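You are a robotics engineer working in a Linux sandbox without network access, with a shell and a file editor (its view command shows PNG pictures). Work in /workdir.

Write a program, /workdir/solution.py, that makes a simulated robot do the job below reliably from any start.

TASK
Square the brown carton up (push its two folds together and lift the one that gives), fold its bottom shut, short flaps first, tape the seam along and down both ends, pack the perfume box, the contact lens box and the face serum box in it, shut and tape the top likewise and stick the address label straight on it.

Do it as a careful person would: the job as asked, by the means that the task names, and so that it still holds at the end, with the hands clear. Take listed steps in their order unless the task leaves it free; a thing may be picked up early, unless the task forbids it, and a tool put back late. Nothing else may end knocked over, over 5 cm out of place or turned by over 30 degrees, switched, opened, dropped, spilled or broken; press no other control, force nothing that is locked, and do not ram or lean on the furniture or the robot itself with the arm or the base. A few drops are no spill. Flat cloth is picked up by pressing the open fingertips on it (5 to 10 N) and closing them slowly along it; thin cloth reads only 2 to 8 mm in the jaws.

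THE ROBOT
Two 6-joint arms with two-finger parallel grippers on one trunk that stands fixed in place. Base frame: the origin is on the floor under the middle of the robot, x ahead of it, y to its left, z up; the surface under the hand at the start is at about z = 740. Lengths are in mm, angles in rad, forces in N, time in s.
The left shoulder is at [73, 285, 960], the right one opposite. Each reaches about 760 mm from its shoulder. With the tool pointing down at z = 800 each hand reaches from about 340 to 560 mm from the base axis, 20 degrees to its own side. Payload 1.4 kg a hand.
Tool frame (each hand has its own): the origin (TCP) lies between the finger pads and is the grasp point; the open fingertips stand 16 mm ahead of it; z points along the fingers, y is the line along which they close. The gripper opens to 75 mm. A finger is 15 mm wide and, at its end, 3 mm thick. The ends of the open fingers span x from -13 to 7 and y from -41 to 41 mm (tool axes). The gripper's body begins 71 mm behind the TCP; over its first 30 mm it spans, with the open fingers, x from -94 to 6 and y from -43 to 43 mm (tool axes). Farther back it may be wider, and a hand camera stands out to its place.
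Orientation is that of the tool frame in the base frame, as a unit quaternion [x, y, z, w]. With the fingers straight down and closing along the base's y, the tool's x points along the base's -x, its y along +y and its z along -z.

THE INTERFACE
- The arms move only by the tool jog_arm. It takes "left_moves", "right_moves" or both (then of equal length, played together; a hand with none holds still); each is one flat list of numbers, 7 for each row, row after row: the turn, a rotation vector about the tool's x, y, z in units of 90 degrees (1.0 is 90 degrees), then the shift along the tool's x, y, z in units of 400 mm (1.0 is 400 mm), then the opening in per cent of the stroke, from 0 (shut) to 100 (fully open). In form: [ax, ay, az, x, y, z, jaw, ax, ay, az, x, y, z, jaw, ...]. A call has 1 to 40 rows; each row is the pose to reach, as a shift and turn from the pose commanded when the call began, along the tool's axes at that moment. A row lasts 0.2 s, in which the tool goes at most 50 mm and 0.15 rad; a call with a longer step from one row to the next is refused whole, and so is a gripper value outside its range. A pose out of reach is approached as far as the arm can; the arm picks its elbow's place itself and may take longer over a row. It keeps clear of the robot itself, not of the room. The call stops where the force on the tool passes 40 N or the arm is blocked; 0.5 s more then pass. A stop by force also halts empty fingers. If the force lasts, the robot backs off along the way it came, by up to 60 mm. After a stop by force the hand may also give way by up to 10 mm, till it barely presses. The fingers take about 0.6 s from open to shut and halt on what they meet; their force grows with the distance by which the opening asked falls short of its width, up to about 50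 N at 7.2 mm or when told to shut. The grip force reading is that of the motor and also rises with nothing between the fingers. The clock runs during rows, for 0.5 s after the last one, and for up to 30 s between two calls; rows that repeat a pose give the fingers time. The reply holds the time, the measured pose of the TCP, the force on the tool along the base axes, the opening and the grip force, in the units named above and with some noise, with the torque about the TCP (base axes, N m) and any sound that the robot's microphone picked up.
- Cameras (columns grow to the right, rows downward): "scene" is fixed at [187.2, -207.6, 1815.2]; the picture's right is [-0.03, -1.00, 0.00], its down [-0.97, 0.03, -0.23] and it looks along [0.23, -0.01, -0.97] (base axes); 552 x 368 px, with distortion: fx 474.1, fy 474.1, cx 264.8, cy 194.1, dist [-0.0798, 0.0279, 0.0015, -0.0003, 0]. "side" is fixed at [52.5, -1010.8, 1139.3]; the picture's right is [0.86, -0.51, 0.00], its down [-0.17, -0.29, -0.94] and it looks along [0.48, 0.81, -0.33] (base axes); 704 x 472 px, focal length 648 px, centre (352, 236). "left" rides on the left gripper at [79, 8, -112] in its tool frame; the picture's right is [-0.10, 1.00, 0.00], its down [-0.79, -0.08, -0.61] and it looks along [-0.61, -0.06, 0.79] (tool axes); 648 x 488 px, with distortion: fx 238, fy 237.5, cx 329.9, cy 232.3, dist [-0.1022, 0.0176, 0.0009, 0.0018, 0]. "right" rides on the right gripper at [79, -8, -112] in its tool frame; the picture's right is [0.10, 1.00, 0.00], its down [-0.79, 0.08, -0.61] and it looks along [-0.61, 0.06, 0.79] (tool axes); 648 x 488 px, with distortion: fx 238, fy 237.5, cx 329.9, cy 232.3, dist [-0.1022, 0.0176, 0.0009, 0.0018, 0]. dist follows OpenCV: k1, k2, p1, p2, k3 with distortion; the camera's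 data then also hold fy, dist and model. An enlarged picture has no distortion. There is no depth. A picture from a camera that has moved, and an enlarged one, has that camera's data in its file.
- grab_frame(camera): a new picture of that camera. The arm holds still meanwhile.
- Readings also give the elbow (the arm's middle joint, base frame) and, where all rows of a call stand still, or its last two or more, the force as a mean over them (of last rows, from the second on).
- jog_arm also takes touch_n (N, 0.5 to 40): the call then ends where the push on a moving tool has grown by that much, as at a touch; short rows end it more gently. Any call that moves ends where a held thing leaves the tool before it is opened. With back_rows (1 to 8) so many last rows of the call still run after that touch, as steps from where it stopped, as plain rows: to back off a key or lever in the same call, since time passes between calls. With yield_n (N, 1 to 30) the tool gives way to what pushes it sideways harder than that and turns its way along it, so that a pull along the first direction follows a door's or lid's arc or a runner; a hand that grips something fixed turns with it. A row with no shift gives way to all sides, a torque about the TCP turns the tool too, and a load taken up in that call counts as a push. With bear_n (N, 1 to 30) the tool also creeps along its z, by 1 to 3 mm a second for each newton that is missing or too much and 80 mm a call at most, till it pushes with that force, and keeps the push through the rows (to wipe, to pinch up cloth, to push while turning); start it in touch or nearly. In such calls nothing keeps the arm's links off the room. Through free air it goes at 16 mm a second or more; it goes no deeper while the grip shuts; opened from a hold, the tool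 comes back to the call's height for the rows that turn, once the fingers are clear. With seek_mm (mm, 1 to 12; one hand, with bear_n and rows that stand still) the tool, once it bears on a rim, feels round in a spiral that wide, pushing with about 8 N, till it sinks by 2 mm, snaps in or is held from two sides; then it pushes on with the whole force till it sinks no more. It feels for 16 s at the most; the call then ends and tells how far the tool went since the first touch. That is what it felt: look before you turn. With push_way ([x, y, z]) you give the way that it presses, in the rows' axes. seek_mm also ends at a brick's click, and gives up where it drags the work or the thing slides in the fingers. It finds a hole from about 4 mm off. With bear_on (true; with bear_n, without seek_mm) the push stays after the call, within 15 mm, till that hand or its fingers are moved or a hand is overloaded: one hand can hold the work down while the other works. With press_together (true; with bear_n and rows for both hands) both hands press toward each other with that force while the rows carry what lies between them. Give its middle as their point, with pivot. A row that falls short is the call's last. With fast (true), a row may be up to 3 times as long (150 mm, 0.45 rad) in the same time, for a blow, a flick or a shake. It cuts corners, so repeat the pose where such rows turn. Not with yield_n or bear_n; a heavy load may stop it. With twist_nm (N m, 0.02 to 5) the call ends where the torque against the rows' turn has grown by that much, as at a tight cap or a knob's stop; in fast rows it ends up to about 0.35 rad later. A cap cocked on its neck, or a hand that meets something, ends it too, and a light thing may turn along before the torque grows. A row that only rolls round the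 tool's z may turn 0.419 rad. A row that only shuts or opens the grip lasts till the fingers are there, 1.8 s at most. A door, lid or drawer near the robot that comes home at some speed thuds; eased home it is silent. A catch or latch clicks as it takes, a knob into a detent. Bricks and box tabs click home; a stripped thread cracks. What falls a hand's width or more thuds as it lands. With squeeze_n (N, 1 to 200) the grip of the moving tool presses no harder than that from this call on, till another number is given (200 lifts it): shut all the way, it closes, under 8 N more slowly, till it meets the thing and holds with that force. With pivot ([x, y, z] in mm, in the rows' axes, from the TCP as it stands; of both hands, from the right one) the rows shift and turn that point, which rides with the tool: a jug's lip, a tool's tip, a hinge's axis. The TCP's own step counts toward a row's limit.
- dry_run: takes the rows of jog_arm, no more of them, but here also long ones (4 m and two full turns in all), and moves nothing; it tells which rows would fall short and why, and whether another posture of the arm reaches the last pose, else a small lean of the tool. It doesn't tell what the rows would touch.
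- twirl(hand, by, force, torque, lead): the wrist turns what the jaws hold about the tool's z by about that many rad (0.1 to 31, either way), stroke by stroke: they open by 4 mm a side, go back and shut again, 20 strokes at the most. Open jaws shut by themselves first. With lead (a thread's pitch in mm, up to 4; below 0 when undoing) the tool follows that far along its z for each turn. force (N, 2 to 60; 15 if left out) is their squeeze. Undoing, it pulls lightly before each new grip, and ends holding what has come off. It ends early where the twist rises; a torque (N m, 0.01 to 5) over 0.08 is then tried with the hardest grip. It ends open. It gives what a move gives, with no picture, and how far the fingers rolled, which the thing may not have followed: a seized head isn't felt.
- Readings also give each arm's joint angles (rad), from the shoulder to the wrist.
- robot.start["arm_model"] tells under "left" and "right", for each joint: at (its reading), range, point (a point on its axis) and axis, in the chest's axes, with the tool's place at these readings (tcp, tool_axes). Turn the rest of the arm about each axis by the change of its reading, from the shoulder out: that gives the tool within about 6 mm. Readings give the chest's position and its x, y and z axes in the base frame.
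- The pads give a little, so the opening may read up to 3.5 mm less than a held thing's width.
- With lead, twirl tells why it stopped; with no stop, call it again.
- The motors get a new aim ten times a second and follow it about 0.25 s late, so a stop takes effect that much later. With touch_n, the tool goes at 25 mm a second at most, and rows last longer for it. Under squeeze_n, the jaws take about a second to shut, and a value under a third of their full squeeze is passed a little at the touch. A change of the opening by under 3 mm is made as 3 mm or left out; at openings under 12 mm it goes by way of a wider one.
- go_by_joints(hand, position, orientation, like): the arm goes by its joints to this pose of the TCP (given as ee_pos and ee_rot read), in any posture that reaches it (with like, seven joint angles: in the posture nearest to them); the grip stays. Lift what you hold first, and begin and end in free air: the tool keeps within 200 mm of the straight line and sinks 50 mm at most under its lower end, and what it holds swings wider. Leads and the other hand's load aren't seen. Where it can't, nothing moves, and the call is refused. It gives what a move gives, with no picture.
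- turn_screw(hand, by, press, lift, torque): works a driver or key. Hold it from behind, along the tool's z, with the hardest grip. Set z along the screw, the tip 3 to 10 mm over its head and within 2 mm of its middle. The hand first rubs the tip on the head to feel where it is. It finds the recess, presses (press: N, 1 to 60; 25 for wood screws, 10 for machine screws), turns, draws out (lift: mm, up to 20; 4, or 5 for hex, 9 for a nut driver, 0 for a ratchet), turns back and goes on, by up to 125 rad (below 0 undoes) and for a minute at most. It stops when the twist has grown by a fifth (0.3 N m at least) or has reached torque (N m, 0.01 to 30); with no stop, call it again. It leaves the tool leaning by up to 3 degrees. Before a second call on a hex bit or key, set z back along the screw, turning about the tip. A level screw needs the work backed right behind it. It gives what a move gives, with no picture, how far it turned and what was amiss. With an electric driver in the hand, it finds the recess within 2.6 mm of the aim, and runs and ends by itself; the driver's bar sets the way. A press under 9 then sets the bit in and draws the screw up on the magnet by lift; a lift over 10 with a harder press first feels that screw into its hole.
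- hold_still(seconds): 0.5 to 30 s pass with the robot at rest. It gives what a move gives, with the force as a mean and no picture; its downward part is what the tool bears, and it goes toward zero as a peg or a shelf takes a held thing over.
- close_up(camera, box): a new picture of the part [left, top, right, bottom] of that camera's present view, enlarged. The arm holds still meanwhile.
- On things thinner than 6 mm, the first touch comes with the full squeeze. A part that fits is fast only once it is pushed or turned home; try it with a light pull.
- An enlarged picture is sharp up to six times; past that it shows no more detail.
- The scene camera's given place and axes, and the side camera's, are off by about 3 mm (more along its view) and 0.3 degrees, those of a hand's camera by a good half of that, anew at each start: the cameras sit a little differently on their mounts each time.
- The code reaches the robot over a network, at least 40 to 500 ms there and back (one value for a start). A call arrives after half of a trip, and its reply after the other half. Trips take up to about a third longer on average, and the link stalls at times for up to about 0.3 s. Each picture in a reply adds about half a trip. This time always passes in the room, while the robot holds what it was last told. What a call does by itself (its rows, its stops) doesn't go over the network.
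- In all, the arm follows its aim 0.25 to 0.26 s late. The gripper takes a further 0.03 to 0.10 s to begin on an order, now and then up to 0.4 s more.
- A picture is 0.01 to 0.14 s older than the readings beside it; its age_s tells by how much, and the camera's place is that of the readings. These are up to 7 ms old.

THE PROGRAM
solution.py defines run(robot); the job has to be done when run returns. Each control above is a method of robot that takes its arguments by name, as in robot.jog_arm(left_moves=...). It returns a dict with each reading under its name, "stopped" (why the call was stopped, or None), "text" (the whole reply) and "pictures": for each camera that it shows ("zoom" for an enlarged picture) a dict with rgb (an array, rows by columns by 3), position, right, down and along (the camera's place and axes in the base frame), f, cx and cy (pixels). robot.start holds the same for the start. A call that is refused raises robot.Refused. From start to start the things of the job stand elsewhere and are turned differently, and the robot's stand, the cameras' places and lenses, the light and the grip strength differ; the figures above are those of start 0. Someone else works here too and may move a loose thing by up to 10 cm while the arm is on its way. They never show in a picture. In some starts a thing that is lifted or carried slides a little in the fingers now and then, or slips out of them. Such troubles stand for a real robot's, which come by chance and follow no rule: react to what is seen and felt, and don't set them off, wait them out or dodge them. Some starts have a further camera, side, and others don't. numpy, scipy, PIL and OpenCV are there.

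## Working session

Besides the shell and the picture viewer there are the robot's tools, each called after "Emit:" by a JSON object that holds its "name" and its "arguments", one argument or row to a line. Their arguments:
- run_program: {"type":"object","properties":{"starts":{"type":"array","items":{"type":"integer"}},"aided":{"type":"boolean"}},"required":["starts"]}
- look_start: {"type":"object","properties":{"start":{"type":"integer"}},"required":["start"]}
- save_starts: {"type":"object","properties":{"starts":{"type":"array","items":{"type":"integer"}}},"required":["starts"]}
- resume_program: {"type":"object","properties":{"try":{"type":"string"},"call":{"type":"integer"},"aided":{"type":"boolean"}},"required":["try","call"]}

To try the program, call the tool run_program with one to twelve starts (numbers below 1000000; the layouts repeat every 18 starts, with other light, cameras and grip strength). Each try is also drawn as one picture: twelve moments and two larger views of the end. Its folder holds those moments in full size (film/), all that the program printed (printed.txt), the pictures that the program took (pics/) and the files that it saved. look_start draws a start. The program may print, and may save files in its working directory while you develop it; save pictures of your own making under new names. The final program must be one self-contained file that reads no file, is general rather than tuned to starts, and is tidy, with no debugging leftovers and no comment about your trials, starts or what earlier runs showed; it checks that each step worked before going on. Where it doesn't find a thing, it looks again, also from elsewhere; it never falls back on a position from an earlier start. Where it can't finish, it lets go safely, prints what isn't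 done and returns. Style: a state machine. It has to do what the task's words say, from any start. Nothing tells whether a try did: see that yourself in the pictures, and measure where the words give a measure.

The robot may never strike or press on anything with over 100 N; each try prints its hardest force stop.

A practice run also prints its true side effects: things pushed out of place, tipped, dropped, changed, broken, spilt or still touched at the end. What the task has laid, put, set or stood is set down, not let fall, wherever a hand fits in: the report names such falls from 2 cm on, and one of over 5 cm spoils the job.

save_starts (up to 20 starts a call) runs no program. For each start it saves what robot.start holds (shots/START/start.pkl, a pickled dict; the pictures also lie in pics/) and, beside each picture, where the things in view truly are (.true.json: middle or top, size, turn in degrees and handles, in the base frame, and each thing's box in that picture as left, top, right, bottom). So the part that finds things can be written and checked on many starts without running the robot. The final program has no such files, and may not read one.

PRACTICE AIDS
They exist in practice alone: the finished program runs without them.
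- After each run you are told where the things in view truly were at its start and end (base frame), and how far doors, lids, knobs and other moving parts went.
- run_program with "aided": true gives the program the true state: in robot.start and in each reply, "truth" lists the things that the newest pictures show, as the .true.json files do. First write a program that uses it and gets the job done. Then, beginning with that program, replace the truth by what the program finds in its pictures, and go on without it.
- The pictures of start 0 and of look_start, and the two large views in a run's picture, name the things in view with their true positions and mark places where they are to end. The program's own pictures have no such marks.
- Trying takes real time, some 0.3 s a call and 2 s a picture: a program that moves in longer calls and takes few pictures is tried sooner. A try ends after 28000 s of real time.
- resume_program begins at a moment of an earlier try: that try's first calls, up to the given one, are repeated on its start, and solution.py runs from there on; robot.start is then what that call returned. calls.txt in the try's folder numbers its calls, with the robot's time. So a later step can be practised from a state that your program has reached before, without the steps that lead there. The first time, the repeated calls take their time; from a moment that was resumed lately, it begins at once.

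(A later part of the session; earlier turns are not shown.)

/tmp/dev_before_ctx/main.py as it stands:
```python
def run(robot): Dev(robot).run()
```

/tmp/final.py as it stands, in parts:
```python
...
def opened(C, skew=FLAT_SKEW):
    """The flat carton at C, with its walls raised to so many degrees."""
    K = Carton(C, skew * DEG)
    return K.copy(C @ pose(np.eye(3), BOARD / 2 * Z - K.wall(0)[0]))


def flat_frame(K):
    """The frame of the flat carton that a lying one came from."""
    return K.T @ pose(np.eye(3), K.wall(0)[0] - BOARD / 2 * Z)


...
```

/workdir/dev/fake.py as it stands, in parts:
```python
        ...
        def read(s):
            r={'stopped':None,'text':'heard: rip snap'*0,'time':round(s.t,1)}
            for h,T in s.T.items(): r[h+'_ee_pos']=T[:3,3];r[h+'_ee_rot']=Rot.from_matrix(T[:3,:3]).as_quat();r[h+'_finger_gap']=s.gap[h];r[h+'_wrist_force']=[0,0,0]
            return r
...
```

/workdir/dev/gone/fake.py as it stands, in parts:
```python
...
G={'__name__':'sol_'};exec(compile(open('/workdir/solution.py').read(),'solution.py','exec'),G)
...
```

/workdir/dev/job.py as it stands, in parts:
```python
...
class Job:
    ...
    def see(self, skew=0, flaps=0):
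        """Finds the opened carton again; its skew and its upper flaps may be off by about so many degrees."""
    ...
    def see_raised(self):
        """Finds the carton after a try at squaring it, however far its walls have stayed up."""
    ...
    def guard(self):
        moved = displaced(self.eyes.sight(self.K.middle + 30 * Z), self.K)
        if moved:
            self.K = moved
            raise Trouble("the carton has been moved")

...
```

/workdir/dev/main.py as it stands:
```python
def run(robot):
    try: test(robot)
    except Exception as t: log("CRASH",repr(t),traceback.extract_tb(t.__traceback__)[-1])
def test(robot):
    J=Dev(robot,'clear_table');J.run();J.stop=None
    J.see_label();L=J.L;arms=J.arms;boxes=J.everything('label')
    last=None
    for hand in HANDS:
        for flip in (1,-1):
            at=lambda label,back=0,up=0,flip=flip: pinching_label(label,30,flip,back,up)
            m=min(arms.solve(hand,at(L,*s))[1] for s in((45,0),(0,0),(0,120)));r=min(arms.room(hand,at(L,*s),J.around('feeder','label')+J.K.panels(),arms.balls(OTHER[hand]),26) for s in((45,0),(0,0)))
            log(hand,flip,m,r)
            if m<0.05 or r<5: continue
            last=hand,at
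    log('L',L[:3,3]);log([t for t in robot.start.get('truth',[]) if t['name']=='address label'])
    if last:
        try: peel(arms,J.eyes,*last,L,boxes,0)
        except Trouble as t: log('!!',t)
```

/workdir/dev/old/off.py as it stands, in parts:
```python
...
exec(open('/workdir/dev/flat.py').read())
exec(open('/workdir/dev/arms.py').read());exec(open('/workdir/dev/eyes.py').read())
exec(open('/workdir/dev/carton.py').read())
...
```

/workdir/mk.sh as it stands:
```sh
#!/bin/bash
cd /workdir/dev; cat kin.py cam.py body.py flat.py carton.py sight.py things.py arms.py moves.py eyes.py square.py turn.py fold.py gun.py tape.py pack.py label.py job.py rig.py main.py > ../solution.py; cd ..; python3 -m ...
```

```bash
cd /workdir && for s in 8026 8011 8013 8017 7008; do echo $s $(grep "label\|feeder\|!!\|CRASH" runs/110_start$s/log.txt | cut -c5-150 | tr '\n' '|'); done; cat /tmp/mcout.txt; cat /tmp/mc.txt; pgrep -f fake.py; printf 'def run(robot):\n    Dev(robot).run()\n' > dev/main.py; ./mk.sh; cat dev/fake.py | cut -c1-200
```

```text
8026 label sighted [ 5.2 -1. 9.7] 0.7 1.0|label pinch [-0.4 -0.6 -0.6] [-3.6 -4. 2.7] 12.2|label pinched [ 2.8 -0. 7. ] [-3.8 -2.6 2.5] 0.2|feeder bare [1. 1.]|
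8011 label sighted [ 2.3 -3.5 10.4] 0.96 1.0|label pinch [ 0.3 -0.8 2.8] [-5. -3.7 1.7] 12.4|label pinched [3.5 0.5 6.8] [-1.2 -1. 0.2] 0.2|feeder bare [1. 1.]|
8013 label sighted [ 2.7 -3.9 7.8] 1.2 1.0|label pinch [-0.7 -0.9 0.3] [-4.6 -4.4 1.8] 12.0|label pinched [4.6 1. 7.6] [-3.4 -3.7 1.3] 0.2|feeder bare [1. 1.]|
8017 label sighted [ 4. -0.8 11.1] 1.2 1.0|label pinch [-0.9 -0.4 0.1] [ 0.4 2.6 -0.1] 12.0|label pinched [3.7 0.2 8.4] [-0.6 -1.5 0.7] 0.3|feeder bare [1. 1.]|
7008 label sighted [ 4.6 5.3 11. ] 0.22 1.0|label pinch [-1.1 -0.3 1.3] [-0.9 -0.3 1.2] 12.5|label pinched [ 3.2 -0.6 6.7] [-1.1 -0.6 0.3] 0.3|feeder bare [1. 1.]|
0 L0 FAIL 773s lay_ready I didn't manage to slide the carton
1 L1 FAIL 740s lay_ready I didn't manage to slide the carton
2 L2 FAIL 719s lay_ready I didn't manage to slide the carton
3 L3 FAIL 686s lay_ready I didn't manage to slide the carton
4 L4 FAIL 705s lay_ready I didn't manage to slide the carton
5 L5 FAIL 713s lay_ready I didn't manage to slide the carton
6 L6 FAIL 489s square I didn't manage to square the carton
7 L7 FAIL 702s lay_ready I didn't manage to slide the carton
8 L8 FAIL 481s square I didn't manage to square the carton
9 L9 FAIL 715s lay_ready I didn't manage to slide the carton
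10 L10 FAIL 708s lay_ready I didn't manage to slide the carton
7485
8607
8612
#!/usr/bin/env python3
"""fake.py layouts...: the whole job on an ideal kinematic robot; perception is stubbed."""
import sys,os
from multiprocessing import Pool
EDGES=[(160,303),(307,460),(211,412),(310,455),(210,508),(260,360),(211,456),(213,506),(211,461),(213,355),(160,512),(212,461),(312,404),(211,510),(213,461),(210,410),(265,461),(213,308)]
def one(case):
    i=case%18;os.system(f'rm -rf /tmp/fake{case}');os.makedirs(f'/tmp/fake{case}',exist_ok=True);os.chdir(f'/tmp/fake{case}')
    G={'__name__':'sol_'};exec(compile(open('/workdir/solution.py').read(),'solution.py','exec'),G);globals().update(G)
    import json
    T={t['name']:t for f in glob.glob(f'/workdir/shots/{i}/pics/*.true.json') for t in json.load(open(f))['things']}
    S=pickle.load(open(f'/workdir/shots/{i}/start.pkl','rb'));v=View(S['pictures']['scene'])
    N=('front','right','back','left');names=['brown carton']+[f'brown carton {n} wall' for n in N[1:]]+[f'brown carton {n} {w} flap' for w in('bottom','top') for n in N]
    A,B=(np.array(x,float) for x in zip(*[(b[0][:3,3],T[k]['centre']) for b,k in zip(opened(np.eye(4)).panels(),names) if k in T]))
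    a0,b0=A-A.mean(0),B-B.mean(0);yaw=np.arctan2((a0[:,0]*b0[:,1]-a0[:,1]*b0[:,0]).sum(),(a0[:,:2]*b0[:,:2]).sum());R=rot(Z,yaw);C=pose(R,(*(B.mean(0)-R@A.mean(0))[:2],TABLE))
    rng=np.random.default_rng(case);nz=float(case>=18);N_=lambda *s:nz*np.clip(rng.normal(0,1,len(s)),-2.2,2.2)*s
    drift=np.r_[N_(6,6),0];C=shifted(C,drift+np.r_[N_(2,2),0])
    for t in T.values(): t['centre']=np.array(t.get('centre',(0,0,0)),float)+drift
    guns={9:(481,-605,8),13:(440,-480,15),14:(430,-500,0),17:(476,-691,12),16:(464,-441,30)}
    class Fake:
        class Refused(Exception): pass
        start=S
        def read(s):
            r={'stopped':None,'text':'heard: rip snap'*0,'time':round(s.t,1)}
            for h,T in s.T.items(): r[h+'_ee_pos']=T[:3,3];r[h+'_ee_rot']=Rot.from_matrix(T[:3,:3]).as_quat();r[h+'_finger_gap']=s.gap[h];r[h+'_wrist_force']=[0,0,0]
            return r
        def jog_arm(s,**k):
            for h in s.T:
                if h+'_moves' in k:
                    rows=np.reshape(k[h+'_moves'],(-1,7));T0=last=s.T[h]
                    for r in rows:
                        T=T0@pose(Rot.from_rotvec(r[:3]*np.pi/2).as_matrix(),r[3:6]*400);d,an=apart(T,last);last=T;assert d<=50 and an<=.15,(d,an)
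                    s.T[h]=T;q=k.get('squeeze_n',200);s.gap[h]=max(rows[-1,6]*.75,2*s.job.goods[s.job.good_held[0]][1][1] if q==BOX_SQUEEZE else 2 if q<200 else 0)
            s.t+=.2*len(rows)+.7;return s.read()
        def hold_still(s,seconds): s.t+=seconds;return s.read()
    edges=vec(*EDGES[i])+drift[:2]+N_(2,2);G['table_front']=lambda v:edges[0];G['table_left']=lambda v,f:edges[1];G['HANDLE_GAP']=(-1,80);G['fit_gun']=lambda v,g,*a:(g,1);G['fit_grip']=lambda v,g,*a:(
    G['seam_taped']=G['tail_taped']=G['label_slant']=lambda *a:1;G['shows']=lambda v,m,p:(1,1);G['keep']=lambda *a:0;G['bare_table']=lambda v:0
    G['packed']=lambda *a:list(GOODS)[:len(J.inside)+1]
    G['guess_label']=lambda v:None;G['coloured']=lambda *a:1
    Eyes.look=Eyes.zoom=lambda *a:v;Arms.heard=property(lambda s:'rip snap',lambda s,x:0)
    ex=Arms.exerting
    def exerting(s,h,T,*p):
        f=sys._getframe()
        while f:
            if f.f_code.co_name=='choose' or f.f_code.co_name.endswith('_spare'): return ex(s,h,T,*p)
            f=f.f_back
        if s.solve(h,ex(s,h,T,*p))[1]<0: raise Trouble('loaded aim out of reach')
        return T
    Arms.exerting=exerting;Taper.reach=lambda s,*a:s.lead(*a[:3])
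    class Off(Dev):
        def see(s,*a,**k):
            s.park();K=s.K;last=getattr(s,'last',None);big=last is None or offset(last,K.T)>3
            d=N_(6,6,3)*(1 if big else .3);s.K=K=K.moved(K.middle[0]+d[0],K.middle[1]+d[1],K.yaw+d[2]);s.last=K.T.copy()
            f=K.flaps[K.upper]
            if nz and not K.lying: f[:]=np.where(f<.3,(N_(4,2,4,2)-(3,0,3,0))*DEG,np.where(f<1,(45+N_(3,3,3,3))*DEG,f))
            return Sight.__new__(Sight)
        def guard(s): pass
        def ck(s,name):
            cut=lambda o:{k:v for k,v in o.__dict__.items() if k not in('robot','arms','eyes','guard','faults','side')}
            if not s.label_held: pickle.dump(dict(a={**cut(s.arms),'reading':{k:v for k,v in s.arms.reading.items() if k!='pictures'}},j=cut(s)),open(f'{name}_{s.robot.n}.ck','wb'))
        def shot(s,t): pass
        def see_flat(s):
            s.park();K=s.K
            if K is not None and offset(K.T,s.flat)>3: d=N_(4,4,3);K=K.moved(K.middle[0]+d[0],K.middle[1]+d[1],K.yaw+d[2])
            s.K=K or opened(C);s.flat=s.K.T.copy()
        def calibrate(s):
            s.arms.fix={h:np.r_[N_(.6,.6,.5,1.5,1.5,2.2)*DEG,N_(7,6,3)] for h in HANDS};return s.survey
        def see_gun(s):
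            s.park()
            if s.G is None: s.G=shifted(pose(rot(Z,guns[i][2]*DEG+1e-9),(*guns[i][:2],TABLE)) if i in guns else guess_gun(v),drift)
            s.G=slid(s.G,N_(2,2,1.5*DEG)+1e-9)
        def see_label(s): t=T['address label'];s.L=pose(rot(Z,(t['yaw']+90)*DEG+1e-9),t['centre'])
        def see_good(s,n): s.park();t=T[n];s.goods.setdefault(n,(pose(rot(Z,t['yaw']*DEG),t['centre']),GOODS[n][1]/2))
    Sight.view=v
    def shove(B,balls,name):
        for _ in range(50):
            a_=rng.uniform(0,6.3);M=slid(B,(*(rng.uniform(40,100)*vec(np.cos(a_),np.sin(a_))),rng.uniform(-.3,.3)))
            if M[0,3]>edges[0]+50 and clearance(carried(inv(M),balls),J.everything(name))>3: log('!! someone',name,M[:2,3]);return M
        return B
    pk,gg,left=G['pick'],G['grasp_gun'],[1]
    def pick_(arms,eyes,hand,name,box,*a):
        if nz and left[0] and rng.random()<.12:
            left[0]=0;h=box[1];J.goods[name]=shove(box[0],np.array([(x*h[0],0,0,h[1]) for x in(-1,0,1)]),name),h;raise Trouble('gone')
        return pk(arms,eyes,hand,name,box,*a)
    def grasp_(arms,eyes,Gn,*a):
        if nz and left[0] and rng.random()<.12:
            left[0]=0;J.G=shove(Gn,GUN_BALLS,'gun');raise Trouble('gone')
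        return gg(arms,eyes,Gn,*a)
    G['pick'],G['grasp_gun']=pick_,grasp_;G['print']=lambda *a,**k:k and print(*a,**k)
    nd=G['need']
    def need_(p,what,least=TIGHT):
        if p.spare<0: log('!! need',what,round(p.spare))
        return nd(p,what,least)
    G['need']=need_
    F=Fake();J=F.job=Off(F);F.T={h:J.arms.sent[h].copy() for h in HANDS};F.gap={h:75 for h in HANDS};F.t=0
    try: J.run()
    except Exception: log('!!',traceback.format_exc()[-600:])
    L=open('log.txt').read().split('\n')
    if os.environ.get('V'): return '\n'.join(l for l in L if not l.startswith(('  . fold','  . roller','  . swing','  . long','  . short')))
    bad=[l[3:].split(" ['")[0] for l in L if l.startswith('!!') and ' gone ' not in l];short=[f'{b}'+(f' x{bad.count(b)}' if bad.count(b)>1 else '') for b in dict.fromkeys(bad)]
    return f'{case} L{i} {"FAIL " if J.undone() else ""}{F.t:.0f}s '+' | '.join(short)[:330] if J.undone() or any(not b.startswith('someone') for b in bad) else ''
with Pool(min(os.cpu_count(),9),maxtasksperchild=1) as p:
    for r in p.imap(one,[int(x) for x in sys.argv[1:]] or range(18)): r and print(r,flush=True)
```

```bash
cd /workdir && pkill -f fake.py; grep -v "^   TEXT" /tmp/fake0/log.txt | cut -c1-160 | sed -n 1,40p; sed -n '/def lay_ready/,/def stand_up/p' dev/job.py; sed -n '/^class Squarer/,$p' dev/square.py
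```

```text
find_flat n=0 t=0 cpu=1
calibrate n=2 t=7 cpu=1
  . aside contact lens box left [10  0  1  9] [385. 170.] 2.3
  . good contact lens box [0. 0.] [48. 22. 13.] 1 1 1
  . good contact lens box [0. 0.] [48. 22. 13.] 1 1 1
  . good contact lens box [0. 0.] [48. 22. 13.] 1 1 1
  . gripped 44.0
clear_table n=17 t=35 cpu=3
  . aside perfume box left [10  0  1  0] [330. 260.] 3.0
  . good perfume box [0. 0.] [44. 23. 18.] 1 1 1
  . good perfume box [0. 0.] [44. 23. 18.] 1 1 1
  . good perfume box [0. 0.] [44. 23. 18.] 1 1 1
  . gripped 46.0
clear_table n=32 t=61 cpu=3
  . gun goal 10.0 [  0. -25.]
  . gun [ 431. -615.  740.] 1 1
  . gun [ 431. -615.  740.] 1 1
lay_ready n=46 t=80 cpu=3
  . place 300 -300 L yaw 0 skew 2 [0 0 0 0] 2.7
  . slid [0. 7. 3.] [-0.  7.  3.]
lay_ready n=64 t=110 cpu=16
square n=66 t=119 cpu=17
  . touch [-109.  -20.    7.] [264. -20.   7.]
  . pushed 9.3 19 [-109.  -20.    7.] [262.  -20.   14.8] 20.0
  . fold 35 [150.1  35. ] [0. 0. 0.]
  . fold 95 [150.1  95. ] [0. 0. 0.]
  . fold 136 [150.1 136. ] [0. 0. 0.]
lay_ready n=112 t=194 cpu=29
  . place 300 -300 L yaw -0 skew 0 [0 0 0 0] 2.7
  . slid [-0.  7.  3.] [-0.  7.  3.]
lay_ready n=130 t=225 cpu=42
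square n=132 t=234 cpu=43
  . touch [-109.  -20.    7.] [264. -20.   7.]
  . pushed 9.3 19 [-109.  -20.    7.] [262.  -20.   14.8] 20.0
  . fold 35 [150.1  35. ] [0. 0. 0.]
  . fold 95 [150.1  95. ] [0. 0. 0.]
  . fold 136 [150.1 136. ] [0. 0. 0.]
lay_ready n=178 t=310 cpu=55
  . place 300 -300 L yaw 0 skew 0 [0 0 0 0] 2.7
  . slid [-0.  7.  3.] [-0.  7.  3.]
    def lay_ready(self):
        """Slides the flat carton to where it can be squared and stood up."""
        self.see_flat()
        arms, K, boxes = self.arms, self.K, self.around()

        def standing_spare(N):
            squared = opened(flat_frame(N), 85)
            return flap_spare(arms, squared, tumbled(squared), boxes)

        spares = lambda N: squaring_spare(arms, N, boxes), standing_spare
        here = least(*[partial(spare, K) for spare in spares])
        if here >= 0:
            return self.square
        goal, room = self.place(K, FLAT_PLACES, *spares, lambda N: max(sliding_spare(arms, K, N, boxes) + 5, 3), enough=7)
        if here >= min(room, 0) - 2 * self.counts["slide the carton"]:
            return self.square
        self.attempt("slide the carton")
        N = self.stage(goal, sliding_spare)
        slide(arms, K, N, boxes)
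        self.K = N
        return self.lay_ready

    def square(self):
        if self.K.skew > SQUARED * DEG:
            return self.stand_up
        self.attempt("square the carton")
        Squarer(self.arms, self.K, self.around()).square()
        self.see_raised()
        return self.square if self.K.skew > GAPING * DEG else self.lay_ready

    def stand_up(self):
class Squarer:
    """Pushes the two folds together, the left hand standing on the table as a stop, and lifts the right one.

    Heights are reckoned from where the right fingertips touch the table.
    """

    def __init__(self, arms, K, boxes):
        self.arms, self.K, self.C, self.boxes = arms, K, flat_frame(K), boxes
        self.at = {h: need(edge_posture(arms, self.C, h, boxes), "square the carton") for h in HANDS}
        self.zero, self.trim, self.stop = np.zeros(3), 0.0, True

    def tip(self, hand):
        return apply(inv(self.C) @ self.arms.at(hand), EDGE[hand])

    def fold(self):
        """The right fingertips' distance from the hinge, and the wall's angle that this place means."""
        d = self.tip(RIGHT) - self.zero - (fold_place(0)[0] - WIDE * X)
        return np.hypot(d[0], d[2]), np.arctan2(d[2], d[0]) / DEG

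    def lead(self, point, force, speed=40):
        """Aims the right fingertips at a point, with a force in the flat's axes; the left ones push back."""
        arms, R = self.arms, self.C[:3, :3]
        aims = {RIGHT: [arms.exerting(RIGHT, self.at[RIGHT](point + self.trim * Z), (EDGE[RIGHT], R @ force))]}
        if self.stop:
            here, lean = self.tip(LEFT), np.interp(point[0], (110, 190), (42, 30))
            aims[LEFT] = [arms.exerting(LEFT, self.at[LEFT]((here[0], -20, here[2]), lean), (EDGE[LEFT], R @ vec(-force[0], 0, -8)))]
        arms.follow(aims, speed)

    def swing(self, skew, push, lift):
        """Takes the fold along its arc, pushing toward the hinge."""
        point, out = fold_place(skew)
        self.lead(point + self.zero + (self.fold()[0] - WIDE) * out, lift * np.cross(out, Y) - push * out)
        if skew in (35, 95, 136): note("fold", skew, self.fold(), self.arms.force(RIGHT) @ self.C[:3, :3])

    def hover(self, starts):
        """Takes the fingertips over these points and down to them."""
        arms = self.arms
        for hand, point in starts.items():
            arms.grip(hand, FOLD_GAP[hand], squeeze_n=200)
            arms.travel(hand, self.at[hand](point + 45 * Z), self.boxes + self.K.panels(), keep=12)
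        goals = {h: self.at[h](point) for h, point in starts.items()}
        arms.follow({h: [T] for h, T in goals.items()}, 50)
        arms.settle(goals, 1.5)
        return goals

    def set_hands(self):
        touch_down(self.arms, self.hover({h: vec(FOLD_AT[h], -20, 7) for h in HANDS}), 6)
        self.zero[2] = self.tip(RIGHT)[2] - 1.5
        note("touch", self.tip(LEFT), self.tip(RIGHT))
        if max(abs(self.zero[2]), abs(self.tip(LEFT)[2] - 3)) > 8:
            raise Trouble("the fingertips didn't find the table beside the folds")

    def catch(self, skew):
        """Gets hold of a fold that stands raised already: the inner finger comes down on it and the outer one closes in."""
        goals = self.hover({LEFT: vec(FOLD_AT[LEFT], -20, 7), RIGHT: fold_place(skew)[0] + vec(9, 0, 5)})
        touch_down(self.arms, {LEFT: goals[LEFT]}, 6)
        for push in (0, 2, 4, 6, 8, 10, 10):
            self.swing(skew - 5, push, 0)
        note("caught", self.fold())

    def crack(self, height, push):
        """Pushes the folds together with the right fingertips at that height, and lifts. Tells whether the walls rose."""
        level = self.zero[2] + height
        self.lead(vec(FOLD_AT[RIGHT], -20, level + 2), np.zeros(3))
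        for force in (0, 0, 1.5, 3, 3, 3, 3):
            self.lead(vec(self.tip(RIGHT)[0] if force else FOLD_AT[RIGHT] - 2, -20, level), -force * X)
            self.trim += 0.7 * np.clip(level - self.tip(RIGHT)[2], -2, 2)
        for force in (7, 12, push, push):
            self.lead(vec(self.tip(RIGHT)[0], -20, level), -force * X)
        self.trim, self.zero[0] = 0.0, self.tip(RIGHT)[0] - (LONG / 2 + WIDE)
        note("pushed", height, push, self.tip(LEFT), self.tip(RIGHT), self.arms.gap(RIGHT))
        for skew in (5, 9, 14, 20, 27, 35):
            self.swing(skew, push, 0.6)
        if 135 < self.fold()[0] < 157:
            return True
        for skew in (24, 12, 3):
            self.swing(skew, 5, 0)
        return False

    def square(self):
        """Raises the walls, and takes them well past upright, since they spring back.

        Once the left hand has to make way, the push toward the hinge keeps the carton from sliding off.
        """
        arms, raised = self.arms, self.K.skew / DEG
        if raised > GAPING:
            self.catch(raised)
        else:
            self.set_hands()
            if not any(self.crack(*attempt) for attempt in ((9.3, 19), (10.6, 23), (8.2, 23))):
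                raise Trouble("neither fold gave")
        for skew in range(95, int(self.fold()[1]) + 3, -9)[::-1]:
            self.swing(skew, np.interp(skew, (20, 40, 60, 80, 95), (19, 14, 8, 9, 17)), 1.5)
        self.stop, here = False, self.tip(LEFT)
        arms.move(LEFT, *[self.at[LEFT](here + vec(-u, 0, z), 42) for u, z in ((0, 1), (15, 6), (50, 40))], speed=60)
        arms.travel(LEFT, arms.park[LEFT], self.boxes + opened(self.C, 98).panels(), guarded=False)
        for skew, push in ((103, 16), (111, 13), (119, 9), (127, 6.5), (133, 5.5), (136, 5)):
            self.swing(skew, push, 2)
        arms.rest(8)
        for skew in (130, 120, 110, 100):
            self.swing(skew, 3, 0)
        arms.shift(RIGHT, 45 * Z, speed=40)
```

```bash
cd /workdir && grep -n "def see_raised" -A14 dev/job.py; python3 - <<'E'
s=open('/workdir/dev/fake.py').read()
s=s.replace("        def guard(s): pass\n","        def guard(s): pass\n        def see_raised(s): s.K=opened(flat_frame(s.K),85);s.see()\n")
s=s.replace("open('/workdir/solution.py').read(),'solution.py'","open('/tmp/devbuild.py').read(),'solution.py'")
s=s.replace("G['guess_label']=lambda v:None;","G['guess_label']=lambda v:None;G['fit_fed_label']=lambda v,L:(L,1);")
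open('/workdir/dev/fake.py','w').write(s)
E
cp solution.py /tmp/devbuild.py; cat mk.sh; (./mc.sh > /tmp/mcout.txt 2>&1 &); python3 final.py; wc solution.py; cp solution.py final_c.py
```

```text
163:    def see_raised(self):
164-        """Finds the carton after a try at squaring it, however far its walls have stayed up."""
165-        C = flat_frame(self.K)
166-        self.K = opened(C, 85)
167-        self.park()
168-        sight = self.eyes.sight(self.K.middle + 30 * Z)
169-        self.K, _ = max((fit_carton(sight, opened(C, skew), (30, 30, 6, 20, 0, 0, 0, 0)) for skew in (12, 45, 85)), key=lambda fit: fit[1])
170-        self.see(skew=20)
171-
172-    def guard(self):
173-        moved = displaced(self.eyes.sight(self.K.middle + 30 * Z), self.K)
174-        if moved:
175-            self.K = moved
176-            raise Trouble("the carton has been moved")
177-
#!/bin/bash
cd /workdir/dev; cat kin.py cam.py body.py flat.py carton.py sight.py things.py arms.py moves.py eyes.py square.py turn.py fold.py gun.py tape.py pack.py label.py job.py rig.py main.py > ../solution.py; cd ..; python3 -m py_compile solution.py
undefined set()
unused {'joints'}
twice []
3296 lines; longest 140
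  3295  20542 153067 solution.py
```

```bash
cd /workdir && grep -n "joints" solution.py | head; sed -n 1,40p solution.py; cat final.py
```

```text
902:    def joints(self, hand):
910:        """The motors' angles for a true pose, and their distance from the joints' ends."""
979:                    self.reading = self.robot.go_by_joints(
1080:        """Poses that lead the hand by its joints to the goal, clear of everything."""
"""Squares a flat carton up, tapes its bottom, packs three boxes in it, tapes its top and sticks the address label on.

The state machine is Job, at the end of the file. Before it come the geometry, the finding of things in pictures,
the moving of the arms, and one section for each kind of handwork. Lengths are in mm, forces in N.
"""
from collections import Counter, namedtuple
from contextlib import contextmanager, suppress
from functools import partial
from itertools import islice, product, takewhile

import numpy as np
import cv2
from scipy.optimize import least_squares
from scipy.spatial.transform import Rotation as Rot

# ---------------------------------------------------------------- geometry

X, Y, Z = np.eye(3)
DEG = np.pi / 180
LEFT, RIGHT = "left", "right"


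def vec(*a):
    return np.array(a, float)


def unit(v):
    v = np.asarray(v, float)
    return v / np.linalg.norm(v)


def wrap(a):
    return (a + np.pi) % (2 * np.pi) - np.pi


def rot(axis, angle):
    return cv2.Rodrigues(unit(axis) * angle)[0]


def rotvec(R):
"""builds the final program: python3 final.py [out]"""
import ast,re,sys
M='kin cam body flat carton sight things arms moves eyes square turn fold gun tape pack label job'.split()
src=open('dev/head.txt').read()+'\n'.join(open(f'dev/{m}.py').read() for m in M)
def dev(n): return isinstance(n,ast.Expr) and isinstance(n.value,ast.Call) and getattr(n.value.func,'id','') in('note','keep')
drop=set()
for n in ast.walk(ast.parse(src)):
    if dev(n) or isinstance(n,ast.If) and all(map(dev,n.body)) and not n.orelse: drop|=set(range(n.lineno,n.end_lineno+1))
lines=src.split('\n')
for i in drop: assert re.match(r'\s*(note\(|keep\(|if .*: note\()',lines[i-1]),lines[i-1]
src='\n'.join(l for i,l in enumerate(lines,1) if i not in drop)
src=re.sub(r'    def felt\(.*?\n\n','',src,count=1,flags=re.S)
src=re.sub(r'\n{4,}','\n\n\n',src)
out=sys.argv[1] if len(sys.argv)>1 else 'solution.py'
open(out,'w').write(src)
t=ast.parse(src)
loads={n.id for n in ast.walk(t) if isinstance(n,ast.Name) and isinstance(n.ctx,ast.Load)}|{n.attr for n in ast.walk(t) if isinstance(n,ast.Attribute) and isinstance(n.ctx,ast.Load)}
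import builtins
stores={n.id for n in ast.walk(t) if isinstance(n,ast.Name) and isinstance(n.ctx,ast.Store)}|{n.name for n in ast.walk(t) if isinstance(n,(ast.FunctionDef,ast.ClassDef))}|{n.arg for n in ast.walk(t) if isinstance(n,ast.arg)}|{(a.asname or a.name) for n in ast.walk(t) if isinstance(n,(ast.Import,ast.ImportFrom)) for a in n.names}|{n.name for n in ast.walk(t) if isinstance(n,ast.ExceptHandler)}
print('undefined',{n.id for n in ast.walk(t) if isinstance(n,ast.Name)}-stores-set(dir(builtins)))
print('unused',{s for s in stores|{n.attr for n in ast.walk(t) if isinstance(n,ast.Attribute) and isinstance(n.ctx,ast.Store)} if s and s not in loads}-{'_','__init__'})
for f in ast.walk(t):
    if isinstance(f,ast.FunctionDef):
        L={n.id for n in ast.walk(f) if isinstance(n,ast.Name) and isinstance(n.ctx,ast.Load)}
        S={n.id for n in ast.walk(f) if isinstance(n,ast.Name) and isinstance(n.ctx,ast.Store)}|{a.arg for a in f.args.args}
        if S-L-{'_','self'}: print(' local',f.name,S-L-{'_','self'})
from collections import Counter
print('twice',[k for k,v in Counter([n.name for n in t.body if isinstance(n,(ast.FunctionDef,ast.ClassDef))]+[x.id for n in t.body if isinstance(n,ast.Assign) for x in ast.walk(n) if isinstance(x,ast.Name) and isinstance(x.ctx,ast.Store) and x.id.isupper()]).items() if v>1])
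print(len(src.split('\n')),'lines; longest',max(map(len,src.split('\n'))))
```

```bash
cd /workdir && grep -n "\.joints(" dev/*.py; grep -n "def joints" -A3 dev/arms.py; python3 - <<'E'
import re
s=open('/workdir/dev/arms.py').read()
s2=re.sub(r'    def joints\(self, hand\):\n.*?\n\n','',s,count=1,flags=re.S)
print(len(s)-len(s2));open('/workdir/dev/arms.py','w').write(s2)
E
python3 final.py; cp solution.py final_c.py
```

```text
70:    def joints(self, hand):
71-        return np.delete(np.array(self.reading[hand + "_joint angles"], float), 2)
72-
73-    def true(self, hand, T, fix=None):
112
undefined set()
unused set()
twice []
3293 lines; longest 140
```

Emit:
{"name": "run_program", "arguments": {
  "starts": [9000,9001,9002,9003,9004,9005,9006,9007,9008,9009,9010,9011]
}}

```text
start 9000: the program ran to its end; ended at 2274 s after 1251 calls; force stops 0; side effects: none; picture: runs/111_start9000/film.png
truly, at the start (base frame, mm): brown carton middle [452.0, -280.0, 742.0], turned -75.0 degrees; perfume box middle [316.0, 31.0, 758.0], turned -53.0 degrees; brown carton inside top [409.0, -292.0, 818.0], turned -75.0 degrees; contact lens box middle [225.0, -164.0, 753.0], turned 95.0 degrees; face serum box middle [253.0, 154.0, 757.0], turned -68.0 degrees; address label middle [507.0, -85.0, 815.0], turned -71.0 degrees; brown carton left bottom flap middle [362.0, -273.0, 748.0], turned to 0.0 degrees (shut 90.0, open 0.0); brown carton front bottom flap middle [366.0, -303.0, 742.0], turned to 0.1 degrees (shut 90.0, open 0.0); brown carton left wall middle [444.0, -251.0, 748.0], turned to 2.0 degrees (shut 90.0, open 0.0); brown carton back bottom flap middle [405.0, -448.0, 751.0], turned to 0.0 degrees (shut 90.0, open 0.0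); brown carton right bottom flap middle [417.0, -476.0, 744.0], turned to -0.0 degrees (shut 90.0, open 0.0); label feeder middle [539.0, -74.0, 777.0], turned -71.0 degrees; brown carton back wall middle [491.0, -425.0, 751.0], turned to 178.0 degrees (shut 90.0, open 0.0); brown carton left top flap middle [526.0, -229.0, 748.0], turned to 0.0 degrees (shut 90.0, open 0.0); brown carton front top flap middle [538.0, -257.0, 742.0], turned to 0.0 degrees (shut 90.0, open 0.0); brown carton back top flap middle [577.0, -402.0, 751.0], turned to -0.1 degrees (shut 90.0, open 0.0)
truly, at the end (base frame, mm): brown carton middle [396.0, 52.0, 792.0], turned -64.0 degrees; perfume box middle [339.0, 15.0, 765.0], turned 117.0 degrees; brown carton inside top [327.0, 18.0, 748.0], turned -64.0 degrees; contact lens box middle [283.0, -12.0, 760.0], turned -64.0 degrees; face serum box middle [383.0, 35.0, 764.0], turned 116.0 degrees; address label middle [286.0, 0.0, 845.0], turned 27.0 degrees; red tape gun middle [434.0, -618.0, 769.0], turned 9.0 degrees; folded pyjama top middle [370.0, 847.0, 771.0], turned -89.0 degrees; folded pyjama top middle [361.0, 850.0, 750.0], turned -91.0 degrees
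truly, parts that move: brown carton left bottom flap turns from 90 (shut) to 0 (open) degrees: 0 at the start, 0 to 139.7 on the way, 89.7 at the end; brown carton front bottom flap turns from 90 (shut) to 0 (open) degrees: 0.1 at the start, -22.1 to 90.3 on the way, 90 at the end; brown carton left wall turns from 90 (shut) to 0 (open) degrees: 2 at the start, 2 to 135 on the way, 88.8 at the end; brown carton back bottom flap turns from 90 (shut) to 0 (open) degrees: 0 at the start, -32 to 90.3 on the way, 90 at the end; brown carton right bottom flap turns from 90 (shut) to 0 (open) degrees: -0 at the start, -0 to 149.8 on the way, 89.7 at the end; brown carton back wall turns from 90 (shut) to 0 (open) degrees: 178 at the start, 45 to 178 on the way, 91.2 at the end; brown carton left top flap turns from 90 (shut) to 0 (open) degrees: 0 at the start, -1.4 to 139.9 on the way, 89.9 at the end; brown carton front top flap turns from 90 (shut) to 0 (open) degrees: 0 at the start, -25.4 to 90.3 on the way, 90.2 at the end
pack: stopped in row 5 (left hand): the held thing left the tool
pack: the boxes in the carton leave no room
pack: the hand has met a flap
The carton is packed, taped and labelled.

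start 9001: the program ran to its end; ended at 1796 s after 1020 calls; force stops 0; side effects: none; picture: runs/111_start9001/film.png
truly, at the start (base frame, mm): brown carton middle [529.0, -151.0, 742.0], turned -72.0 degrees; perfume box middle [381.0, 36.0, 758.0], turned -178.0 degrees; brown carton inside top [486.0, -165.0, 818.0], turned -72.0 degrees; contact lens box middle [420.0, 220.0, 753.0], turned 142.0 degrees; face serum box middle [490.0, 38.0, 757.0], turned 33.0 degrees; address label middle [618.0, 68.0, 815.0], turned -68.0 degrees; brown carton left bottom flap middle [439.0, -149.0, 748.0], turned to 0.0 degrees (shut 90.0, open 0.0); brown carton front bottom flap middle [444.0, -179.0, 742.0], turned to 0.0 degrees (shut 90.0, open 0.0); brown carton back bottom flap middle [490.0, -321.0, 751.0], turned to 0.0 degrees (shut 90.0, open 0.0); brown carton left wall middle [520.0, -123.0, 748.0], turned to 2.0 degrees (shut 90.0, open 0.0); brown carton right bottom flap middle [503.0, -349.0, 744.0], turned to -0.0 degrees (shut 90.0, open 0.0); brown carton back wall middle [575.0, -294.0, 751.0], turned to 178.0 degrees (shut 90.0, open 0.0); brown carton right wall middle [584.0, -323.0, 744.0], turned to 2.0 degrees (shut 90.0, open 0.0); brown carton left top flap middle [601.0, -97.0, 748.0], turned to 0.0 degrees (shut 90.0, open 0.0); brown carton front top flap middle [613.0, -124.0, 742.0], turned to 0.0 degrees (shut 90.0, open 0.0); brown carton back top flap middle [659.0, -267.0, 751.0], turned to 0.0 degrees (shut 90.0, open 0.0)
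truly, at the end (base frame, mm): brown carton middle [450.0, -137.0, 792.0], turned -86.0 degrees; perfume box middle [381.0, -148.0, 765.0], turned -84.0 degrees; brown carton inside top [373.0, -142.0, 748.0], turned -86.0 degrees; contact lens box middle [321.0, -151.0, 760.0], turned -86.0 degrees; face serum box middle [431.0, -143.0, 764.0], turned 94.0 degrees; address label middle [331.0, -145.0, 845.0], turned -176.0 degrees
truly, parts that move: brown carton left bottom flap turns from 90 (shut) to 0 (open) degrees: 0 at the start, 0 to 141.9 on the way, 89.7 at the end; brown carton front bottom flap turns from 90 (shut) to 0 (open) degrees: 0 at the start, -25.8 to 90.3 on the way, 90 at the end; brown carton back bottom flap turns from 90 (shut) to 0 (open) degrees: 0 at the start, -14.7 to 90.3 on the way, 90 at the end; brown carton left wall turns from 90 (shut) to 0 (open) degrees: 2 at the start, 2 to 135 on the way, 88.7 at the end; brown carton right bottom flap turns from 90 (shut) to 0 (open) degrees: -0 at the start, -0 to 147.2 on the way, 89.7 at the end; brown carton back wall turns from 90 (shut) to 0 (open) degrees: 178 at the start, 45 to 178 on the way, 91.3 at the end; brown carton right wall turns from 90 (shut) to 0 (open) degrees: 2 at the start, 2 to 135 on the way, 88.7 at the end; brown carton left top flap turns from 90 (shut) to 0 (open) degrees: 0 at the start, -0.2 to 141.1 on the way, 89.9 at the end
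clear_table: the face serum box isn't where it was
The carton is packed, taped and labelled.

start 9002: the program ran to its end; ended at 1567 s after 930 calls; force stops 0; side effects: none; picture: runs/111_start9002/film.png
truly, at the start (base frame, mm): brown carton middle [487.0, -170.0, 742.0], turned -74.0 degrees; perfume box middle [297.0, -29.0, 758.0], turned -116.0 degrees; brown carton inside top [445.0, -182.0, 818.0], turned -74.0 degrees; contact lens box middle [491.0, 220.0, 753.0], turned -151.0 degrees; face serum box middle [327.0, 208.0, 757.0], turned 24.0 degrees; address label middle [548.0, 67.0, 815.0], turned -116.0 degrees; brown carton left bottom flap middle [397.0, -164.0, 748.0], turned to 0.0 degrees (shut 90.0, open 0.0); brown carton front bottom flap middle [402.0, -194.0, 742.0], turned to 0.0 degrees (shut 90.0, open 0.0); brown carton back bottom flap middle [444.0, -339.0, 751.0], turned to 0.0 degrees (shut 90.0, open 0.0); brown carton left wall middle [479.0, -141.0, 748.0], turned to 2.0 degrees (shut 90.0, open 0.0); brown carton right bottom flap middle [456.0, -366.0, 744.0], turned to -0.0 degrees (shut 90.0, open 0.0); brown carton back wall middle [529.0, -314.0, 751.0], turned to 178.0 degrees (shut 90.0, open 0.0); brown carton right wall middle [537.0, -343.0, 744.0], turned to 2.0 degrees (shut 90.0, open 0.0); brown carton left top flap middle [561.0, -117.0, 748.0], turned to 0.0 degrees (shut 90.0, open 0.0); brown carton front top flap middle [573.0, -145.0, 742.0], turned to 0.0 degrees (shut 90.0, open 0.0); brown carton back top flap middle [614.0, -289.0, 751.0], turned to 0.0 degrees (shut 90.0, open 0.0)
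truly, at the end (base frame, mm): brown carton middle [452.0, -78.0, 792.0], turned -47.0 degrees; perfume box middle [409.0, -135.0, 765.0], turned -44.0 degrees; brown carton inside top [396.0, -130.0, 748.0], turned -47.0 degrees; contact lens box middle [362.0, -169.0, 760.0], turned -48.0 degrees; face serum box middle [446.0, -100.0, 764.0], turned 133.0 degrees; address label middle [369.0, -163.0, 845.0], turned -138.0 degrees; red tape gun middle [462.0, -549.0, 769.0], turned -7.0 degrees
truly, parts that move: brown carton left bottom flap turns from 90 (shut) to 0 (open) degrees: 0 at the start, 0 to 136.8 on the way, 89.7 at the end; brown carton front bottom flap turns from 90 (shut) to 0 (open) degrees: 0 at the start, -24.9 to 90.3 on the way, 90 at the end; brown carton back bottom flap turns from 90 (shut) to 0 (open) degrees: 0 at the start, -24.2 to 90.3 on the way, 90 at the end; brown carton left wall turns from 90 (shut) to 0 (open) degrees: 2 at the start, 2 to 135 on the way, 89.3 at the end; brown carton right bottom flap turns from 90 (shut) to 0 (open) degrees: -0 at the start, -0 to 149 on the way, 89.7 at the end; brown carton back wall turns from 90 (shut) to 0 (open) degrees: 178 at the start, 45 to 178 on the way, 90.7 at the end; brown carton right wall turns from 90 (shut) to 0 (open) degrees: 2 at the start, 2 to 135 on the way, 89.3 at the end; brown carton left top flap turns from 90 (shut) to 0 (open) degrees: 0 at the start, -1.4 to 137.5 on the way, 89.9 at the end
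The carton is packed, taped and labelled.

start 9003: the program ran to its end; ended at 1573 s after 867 calls; force stops 0; side effects: lp scent was dropped, not set down; perfume box was let fall 8 cm into its place; picture: runs/111_start9003/film.png
truly, at the start (base frame, mm): brown carton middle [489.0, -87.0, 742.0], turned -63.0 degrees; perfume box middle [468.0, 170.0, 758.0], turned 47.0 degrees; brown carton inside top [449.0, -108.0, 818.0], turned -63.0 degrees; contact lens box middle [400.0, 319.0, 753.0], turned -66.0 degrees; face serum box middle [590.0, 282.0, 757.0], turned 6.0 degrees; address label middle [602.0, 121.0, 815.0], turned -67.0 degrees; brown carton left bottom flap middle [400.0, -100.0, 748.0], turned to 0.0 degrees (shut 90.0, open 0.0); brown carton front bottom flap middle [410.0, -128.0, 742.0], turned to 0.0 degrees (shut 90.0, open 0.0); label feeder middle [632.0, 134.0, 777.0], turned -67.0 degrees; brown carton left wall middle [475.0, -61.0, 748.0], turned to 2.0 degrees (shut 90.0, open 0.0); brown carton left top flap middle [550.0, -22.0, 748.0], turned to 0.0 degrees (shut 90.0, open 0.0); brown carton front top flap middle [568.0, -47.0, 742.0], turned to 0.0 degrees (shut 90.0, open 0.0); brown carton back bottom flap middle [479.0, -261.0, 751.0], turned to 0.0 degrees (shut 90.0, open 0.0); brown carton right bottom flap middle [496.0, -286.0, 744.0], turned to -0.0 degrees (shut 90.0, open 0.0); brown carton back wall middle [558.0, -220.0, 751.0], turned to 178.0 degrees (shut 90.0, open 0.0); brown carton right wall middle [572.0, -247.0, 744.0], turned to 2.0 degrees (shut 90.0, open 0.0)
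truly, at the end (base frame, mm): brown carton middle [473.0, -110.0, 792.0], turned -112.0 degrees; perfume box middle [404.0, 184.0, 784.0], turned 153.0 degrees; brown carton inside top [401.0, -81.0, 748.0], turned -112.0 degrees; contact lens box middle [350.0, -68.0, 760.0], turned 68.0 degrees; face serum box middle [453.0, -108.0, 764.0], turned 68.0 degrees; address label middle [602.0, 121.0, 815.0], turned -67.0 degrees; red tape gun middle [521.0, -570.0, 769.0], turned 28.0 degrees
truly, parts that move: brown carton left bottom flap turns from 90 (shut) to 0 (open) degrees: 0 at the start, 0 to 140.3 on the way, 89.8 at the end; brown carton front bottom flap turns from 90 (shut) to 0 (open) degrees: 0 at the start, -26.2 to 90.3 on the way, 90.1 at the end; brown carton left wall turns from 90 (shut) to 0 (open) degrees: 2 at the start, 2 to 135 on the way, 87.5 at the end; brown carton left top flap turns from 90 (shut) to 0 (open) degrees: 0 at the start, 0 to 0.3 on the way, 0.3 at the end; brown carton front top flap turns from 90 (shut) to 0 (open) degrees: 0 at the start, 0 to 1.5 on the way, 0.7 at the end; brown carton back bottom flap turns from 90 (shut) to 0 (open) degrees: 0 at the start, -17.8 to 90.3 on the way, 90.1 at the end; brown carton right bottom flap turns from 90 (shut) to 0 (open) degrees: -0 at the start, -0 to 144.6 on the way, 89.8 at the end; brown carton back wall turns from 90 (shut) to 0 (open) degrees: 178 at the start, 45 to 178 on the way, 92.5 at the end
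pack: the hand has met a flap
pack: stopped in row 5 (left hand): the held thing left the tool
pack: the perfume box isn't where it was
pack: the perfume box isn't where it was
pack: the perfume box isn't where it was
pack: the perfume box isn't where it was
pack: the perfume box isn't where it was
pack: I didn't manage to pack the perfume box
Not done: packing the perfume box, taping the top, the label, putting the tape gun back.

start 9004: the program ran to its end; ended at 1971 s after 904 calls; force stops 0; side effects: none; picture: runs/111_start9004/film.png
truly, at the start (base frame, mm): brown carton middle [400.0, -65.0, 742.0], turned -90.0 degrees; perfume box middle [291.0, 92.0, 758.0], turned -92.0 degrees; brown carton inside top [355.0, -65.0, 818.0], turned -90.0 degrees; contact lens box middle [376.0, 371.0, 753.0], turned 158.0 degrees; face serum box middle [350.0, 230.0, 757.0], turned 111.0 degrees; address label middle [498.0, 150.0, 815.0], turned -90.0 degrees; brown carton left bottom flap middle [315.0, -35.0, 748.0], turned to 0.0 degrees (shut 90.0, open 0.0); brown carton front bottom flap middle [311.0, -65.0, 742.0], turned to 0.0 degrees (shut 90.0, open 0.0); brown carton left wall middle [400.0, -35.0, 748.0], turned to 2.0 degrees (shut 90.0, open 0.0); brown carton back bottom flap middle [311.0, -215.0, 751.0], turned to 0.0 degrees (shut 90.0, open 0.0); brown carton back wall middle [400.0, -215.0, 751.0], turned to 178.0 degrees (shut 90.0, open 0.0); label feeder middle [531.0, 150.0, 777.0], turned -90.0 degrees; brown carton right bottom flap middle [315.0, -245.0, 744.0], turned to -0.0 degrees (shut 90.0, open 0.0); brown carton left top flap middle [485.0, -35.0, 748.0], turned to 0.0 degrees (shut 90.0, open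 0.0); brown carton front top flap middle [489.0, -65.0, 742.0], turned to 0.0 degrees (shut 90.0, open 0.0); brown carton right wall middle [400.0, -245.0, 744.0], turned to 2.0 degrees (shut 90.0, open 0.0)
truly, at the end (base frame, mm): brown carton middle [415.0, -101.0, 792.0], turned -51.0 degrees; perfume box middle [366.0, -149.0, 765.0], turned -50.0 degrees; brown carton inside top [355.0, -149.0, 748.0], turned -51.0 degrees; contact lens box middle [319.0, -186.0, 760.0], turned -53.0 degrees; face serum box middle [407.0, -120.0, 764.0], turned -51.0 degrees; address label middle [326.0, -175.0, 845.0], turned -141.0 degrees; red tape gun middle [422.0, -479.0, 769.0], turned 11.0 degrees
truly, parts that move: brown carton left bottom flap turns from 90 (shut) to 0 (open) degrees: 0 at the start, 0 to 138 on the way, 89.7 at the end; brown carton front bottom flap turns from 90 (shut) to 0 (open) degrees: 0 at the start, -24.3 to 90.3 on the way, 90 at the end; brown carton left wall turns from 90 (shut) to 0 (open) degrees: 2 at the start, 2 to 135 on the way, 89 at the end; brown carton back bottom flap turns from 90 (shut) to 0 (open) degrees: 0 at the start, -19.8 to 90.3 on the way, 90 at the end; brown carton back wall turns from 90 (shut) to 0 (open) degrees: 178 at the start, 45 to 178 on the way, 91 at the end; brown carton right bottom flap turns from 90 (shut) to 0 (open) degrees: -0 at the start, -0 to 145.6 on the way, 89.7 at the end; brown carton left top flap turns from 90 (shut) to 0 (open) degrees: 0 at the start, -1.3 to 139.1 on the way, 89.9 at the end; brown carton front top flap turns from 90 (shut) to 0 (open) degrees: 0 at the start, -26.3 to 90.3 on the way, 90.2 at the end
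The carton is packed, taped and labelled.

start 9005: the program ran to its end; ended at 1894 s after 984 calls; force stops 0; side effects: none; picture: runs/111_start9005/film.png
truly, at the start (base frame, mm): brown carton middle [482.0, -193.0, 742.0], turned -110.0 degrees; perfume box middle [390.0, 8.0, 758.0], turned -28.0 degrees; brown carton inside top [440.0, -177.0, 818.0], turned -110.0 degrees; contact lens box middle [523.0, 156.0, 753.0], turned 92.0 degrees; face serum box middle [328.0, 189.0, 757.0], turned -17.0 degrees; address label middle [508.0, 10.0, 815.0], turned -90.0 degrees; brown carton back bottom flap middle [347.0, -303.0, 751.0], turned to 0.0 degrees (shut 90.0, open 0.0); brown carton right bottom flap middle [340.0, -333.0, 744.0], turned to -0.0 degrees (shut 90.0, open 0.0); brown carton front bottom flap middle [398.0, -162.0, 742.0], turned to 0.0 degrees (shut 90.0, open 0.0); brown carton left bottom flap middle [412.0, -135.0, 748.0], turned to 0.0 degrees (shut 90.0, open 0.0); brown carton back wall middle [430.0, -333.0, 751.0], turned to 178.0 degrees (shut 90.0, open 0.0); brown carton right wall middle [420.0, -362.0, 744.0], turned to 2.0 degrees (shut 90.0, open 0.0); brown carton left wall middle [492.0, -164.0, 748.0], turned to 2.0 degrees (shut 90.0, open 0.0); brown carton back top flap middle [514.0, -364.0, 751.0], turned to 0.0 degrees (shut 90.0, open 0.0); brown carton right top flap middle [500.0, -391.0, 744.0], turned to -0.0 degrees (shut 90.0, open 0.0); brown carton front top flap middle [565.0, -223.0, 742.0], turned to 0.0 degrees (shut 90.0, open 0.0)
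truly, at the end (base frame, mm): brown carton middle [455.0, -228.0, 792.0], turned -63.0 degrees; perfume box middle [396.0, -266.0, 765.0], turned 117.0 degrees; brown carton inside top [386.0, -263.0, 748.0], turned -63.0 degrees; contact lens box middle [343.0, -293.0, 760.0], turned 117.0 degrees; face serum box middle [442.0, -244.0, 764.0], turned 117.0 degrees; address label middle [361.0, -288.0, 845.0], turned -152.0 degrees; brown carton back wall middle [319.0, -300.0, 792.0], turned to 91.0 degrees (shut 90.0, open 0.0); brown carton back top flap middle [353.0, -282.0, 843.0], turned to 90.2 degrees (shut 90.0, open 0.0); brown carton right top flap middle [417.0, -325.0, 839.0], turned to 89.9 degrees (shut 90.0, open 0.0); brown carton right wall middle [435.0, -359.0, 792.0], turned to 89.0 degrees (shut 90.0, open 0.0); brown carton back bottom flap middle [353.0, -282.0, 742.0], turned to 90.0 degrees (shut 90.0, open 0.0); brown carton right bottom flap middle [417.0, -325.0, 745.0], turned to 89.7 degrees (shut 90.0, open 0.0); red tape gun middle [537.0, -569.0, 769.0], turned 34.0 degrees
truly, parts that move: brown carton back bottom flap turns from 90 (shut) to 0 (open) degrees: 0 at the start, -20.8 to 90.3 on the way, 90 at the end; brown carton right bottom flap turns from 90 (shut) to 0 (open) degrees: -0 at the start, -0 to 142.1 on the way, 89.7 at the end; brown carton front bottom flap turns from 90 (shut) to 0 (open) degrees: 0 at the start, -22.6 to 90.3 on the way, 90 at the end; brown carton left bottom flap turns from 90 (shut) to 0 (open) degrees: 0 at the start, 0 to 137.1 on the way, 89.7 at the end; brown carton back wall turns from 90 (shut) to 0 (open) degrees: 178 at the start, 45 to 178 on the way, 91 at the end; brown carton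 right wall turns from 90 (shut) to 0 (open) degrees: 2 at the start, 2 to 135 on the way, 89 at the end; brown carton left wall turns from 90 (shut) to 0 (open) degrees: 2 at the start, 2 to 135 on the way, 89 at the end; brown carton back top flap turns from 90 (shut) to 0 (open) degrees: 0 at the start, -21.3 to 90.3 on the way, 90.2 at the end
pack: the left hand can't reach that far
The carton is packed, taped and labelled.

start 9006: the program ran to its end; ended at 1668 s after 830 calls; force stops 0; side effects: none; picture: runs/111_start9006/film.png
truly, at the start (base frame, mm): brown carton middle [343.0, -190.0, 742.0], turned -95.0 degrees; perfume box middle [325.0, 132.0, 758.0], turned -164.0 degrees; brown carton inside top [299.0, -186.0, 818.0], turned -95.0 degrees; contact lens box middle [422.0, 24.0, 753.0], turned 85.0 degrees; face serum box middle [423.0, 293.0, 757.0], turned -72.0 degrees; address label middle [528.0, 90.0, 815.0], turned -81.0 degrees; brown carton left wall middle [346.0, -160.0, 748.0], turned to 2.0 degrees (shut 90.0, open 0.0); brown carton left bottom flap middle [261.0, -153.0, 748.0], turned to 0.0 degrees (shut 90.0, open 0.0); brown carton left top flap middle [430.0, -168.0, 748.0], turned to 0.0 degrees (shut 90.0, open 0.0); brown carton front bottom flap middle [255.0, -182.0, 742.0], turned to 0.0 degrees (shut 90.0, open 0.0); brown carton front top flap middle [432.0, -198.0, 742.0], turned to 0.0 degrees (shut 90.0, open 0.0); brown carton back wall middle [330.0, -340.0, 751.0], turned to 178.0 degrees (shut 90.0, open 0.0); brown carton back bottom flap middle [241.0, -332.0, 751.0], turned to 0.0 degrees (shut 90.0, open 0.0); brown carton back top flap middle [418.0, -348.0, 751.0],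 turned to 0.0 degrees (shut 90.0, open 0.0); brown carton right wall middle [327.0, -370.0, 744.0], turned to 2.0 degrees (shut 90.0, open 0.0); brown carton right bottom flap middle [242.0, -362.0, 744.0], turned to -0.0 degrees (shut 90.0, open 0.0)
truly, at the end (base frame, mm): brown carton middle [460.0, -133.0, 792.0], turned -76.0 degrees; perfume box middle [397.0, -155.0, 765.0], turned -74.0 degrees; brown carton inside top [386.0, -152.0, 748.0], turned -76.0 degrees; contact lens box middle [338.0, -171.0, 760.0], turned -74.0 degrees; face serum box middle [443.0, -141.0, 764.0], turned 104.0 degrees; address label middle [347.0, -167.0, 845.0], turned -166.0 degrees; red tape gun middle [439.0, -573.0, 769.0], turned 23.0 degrees
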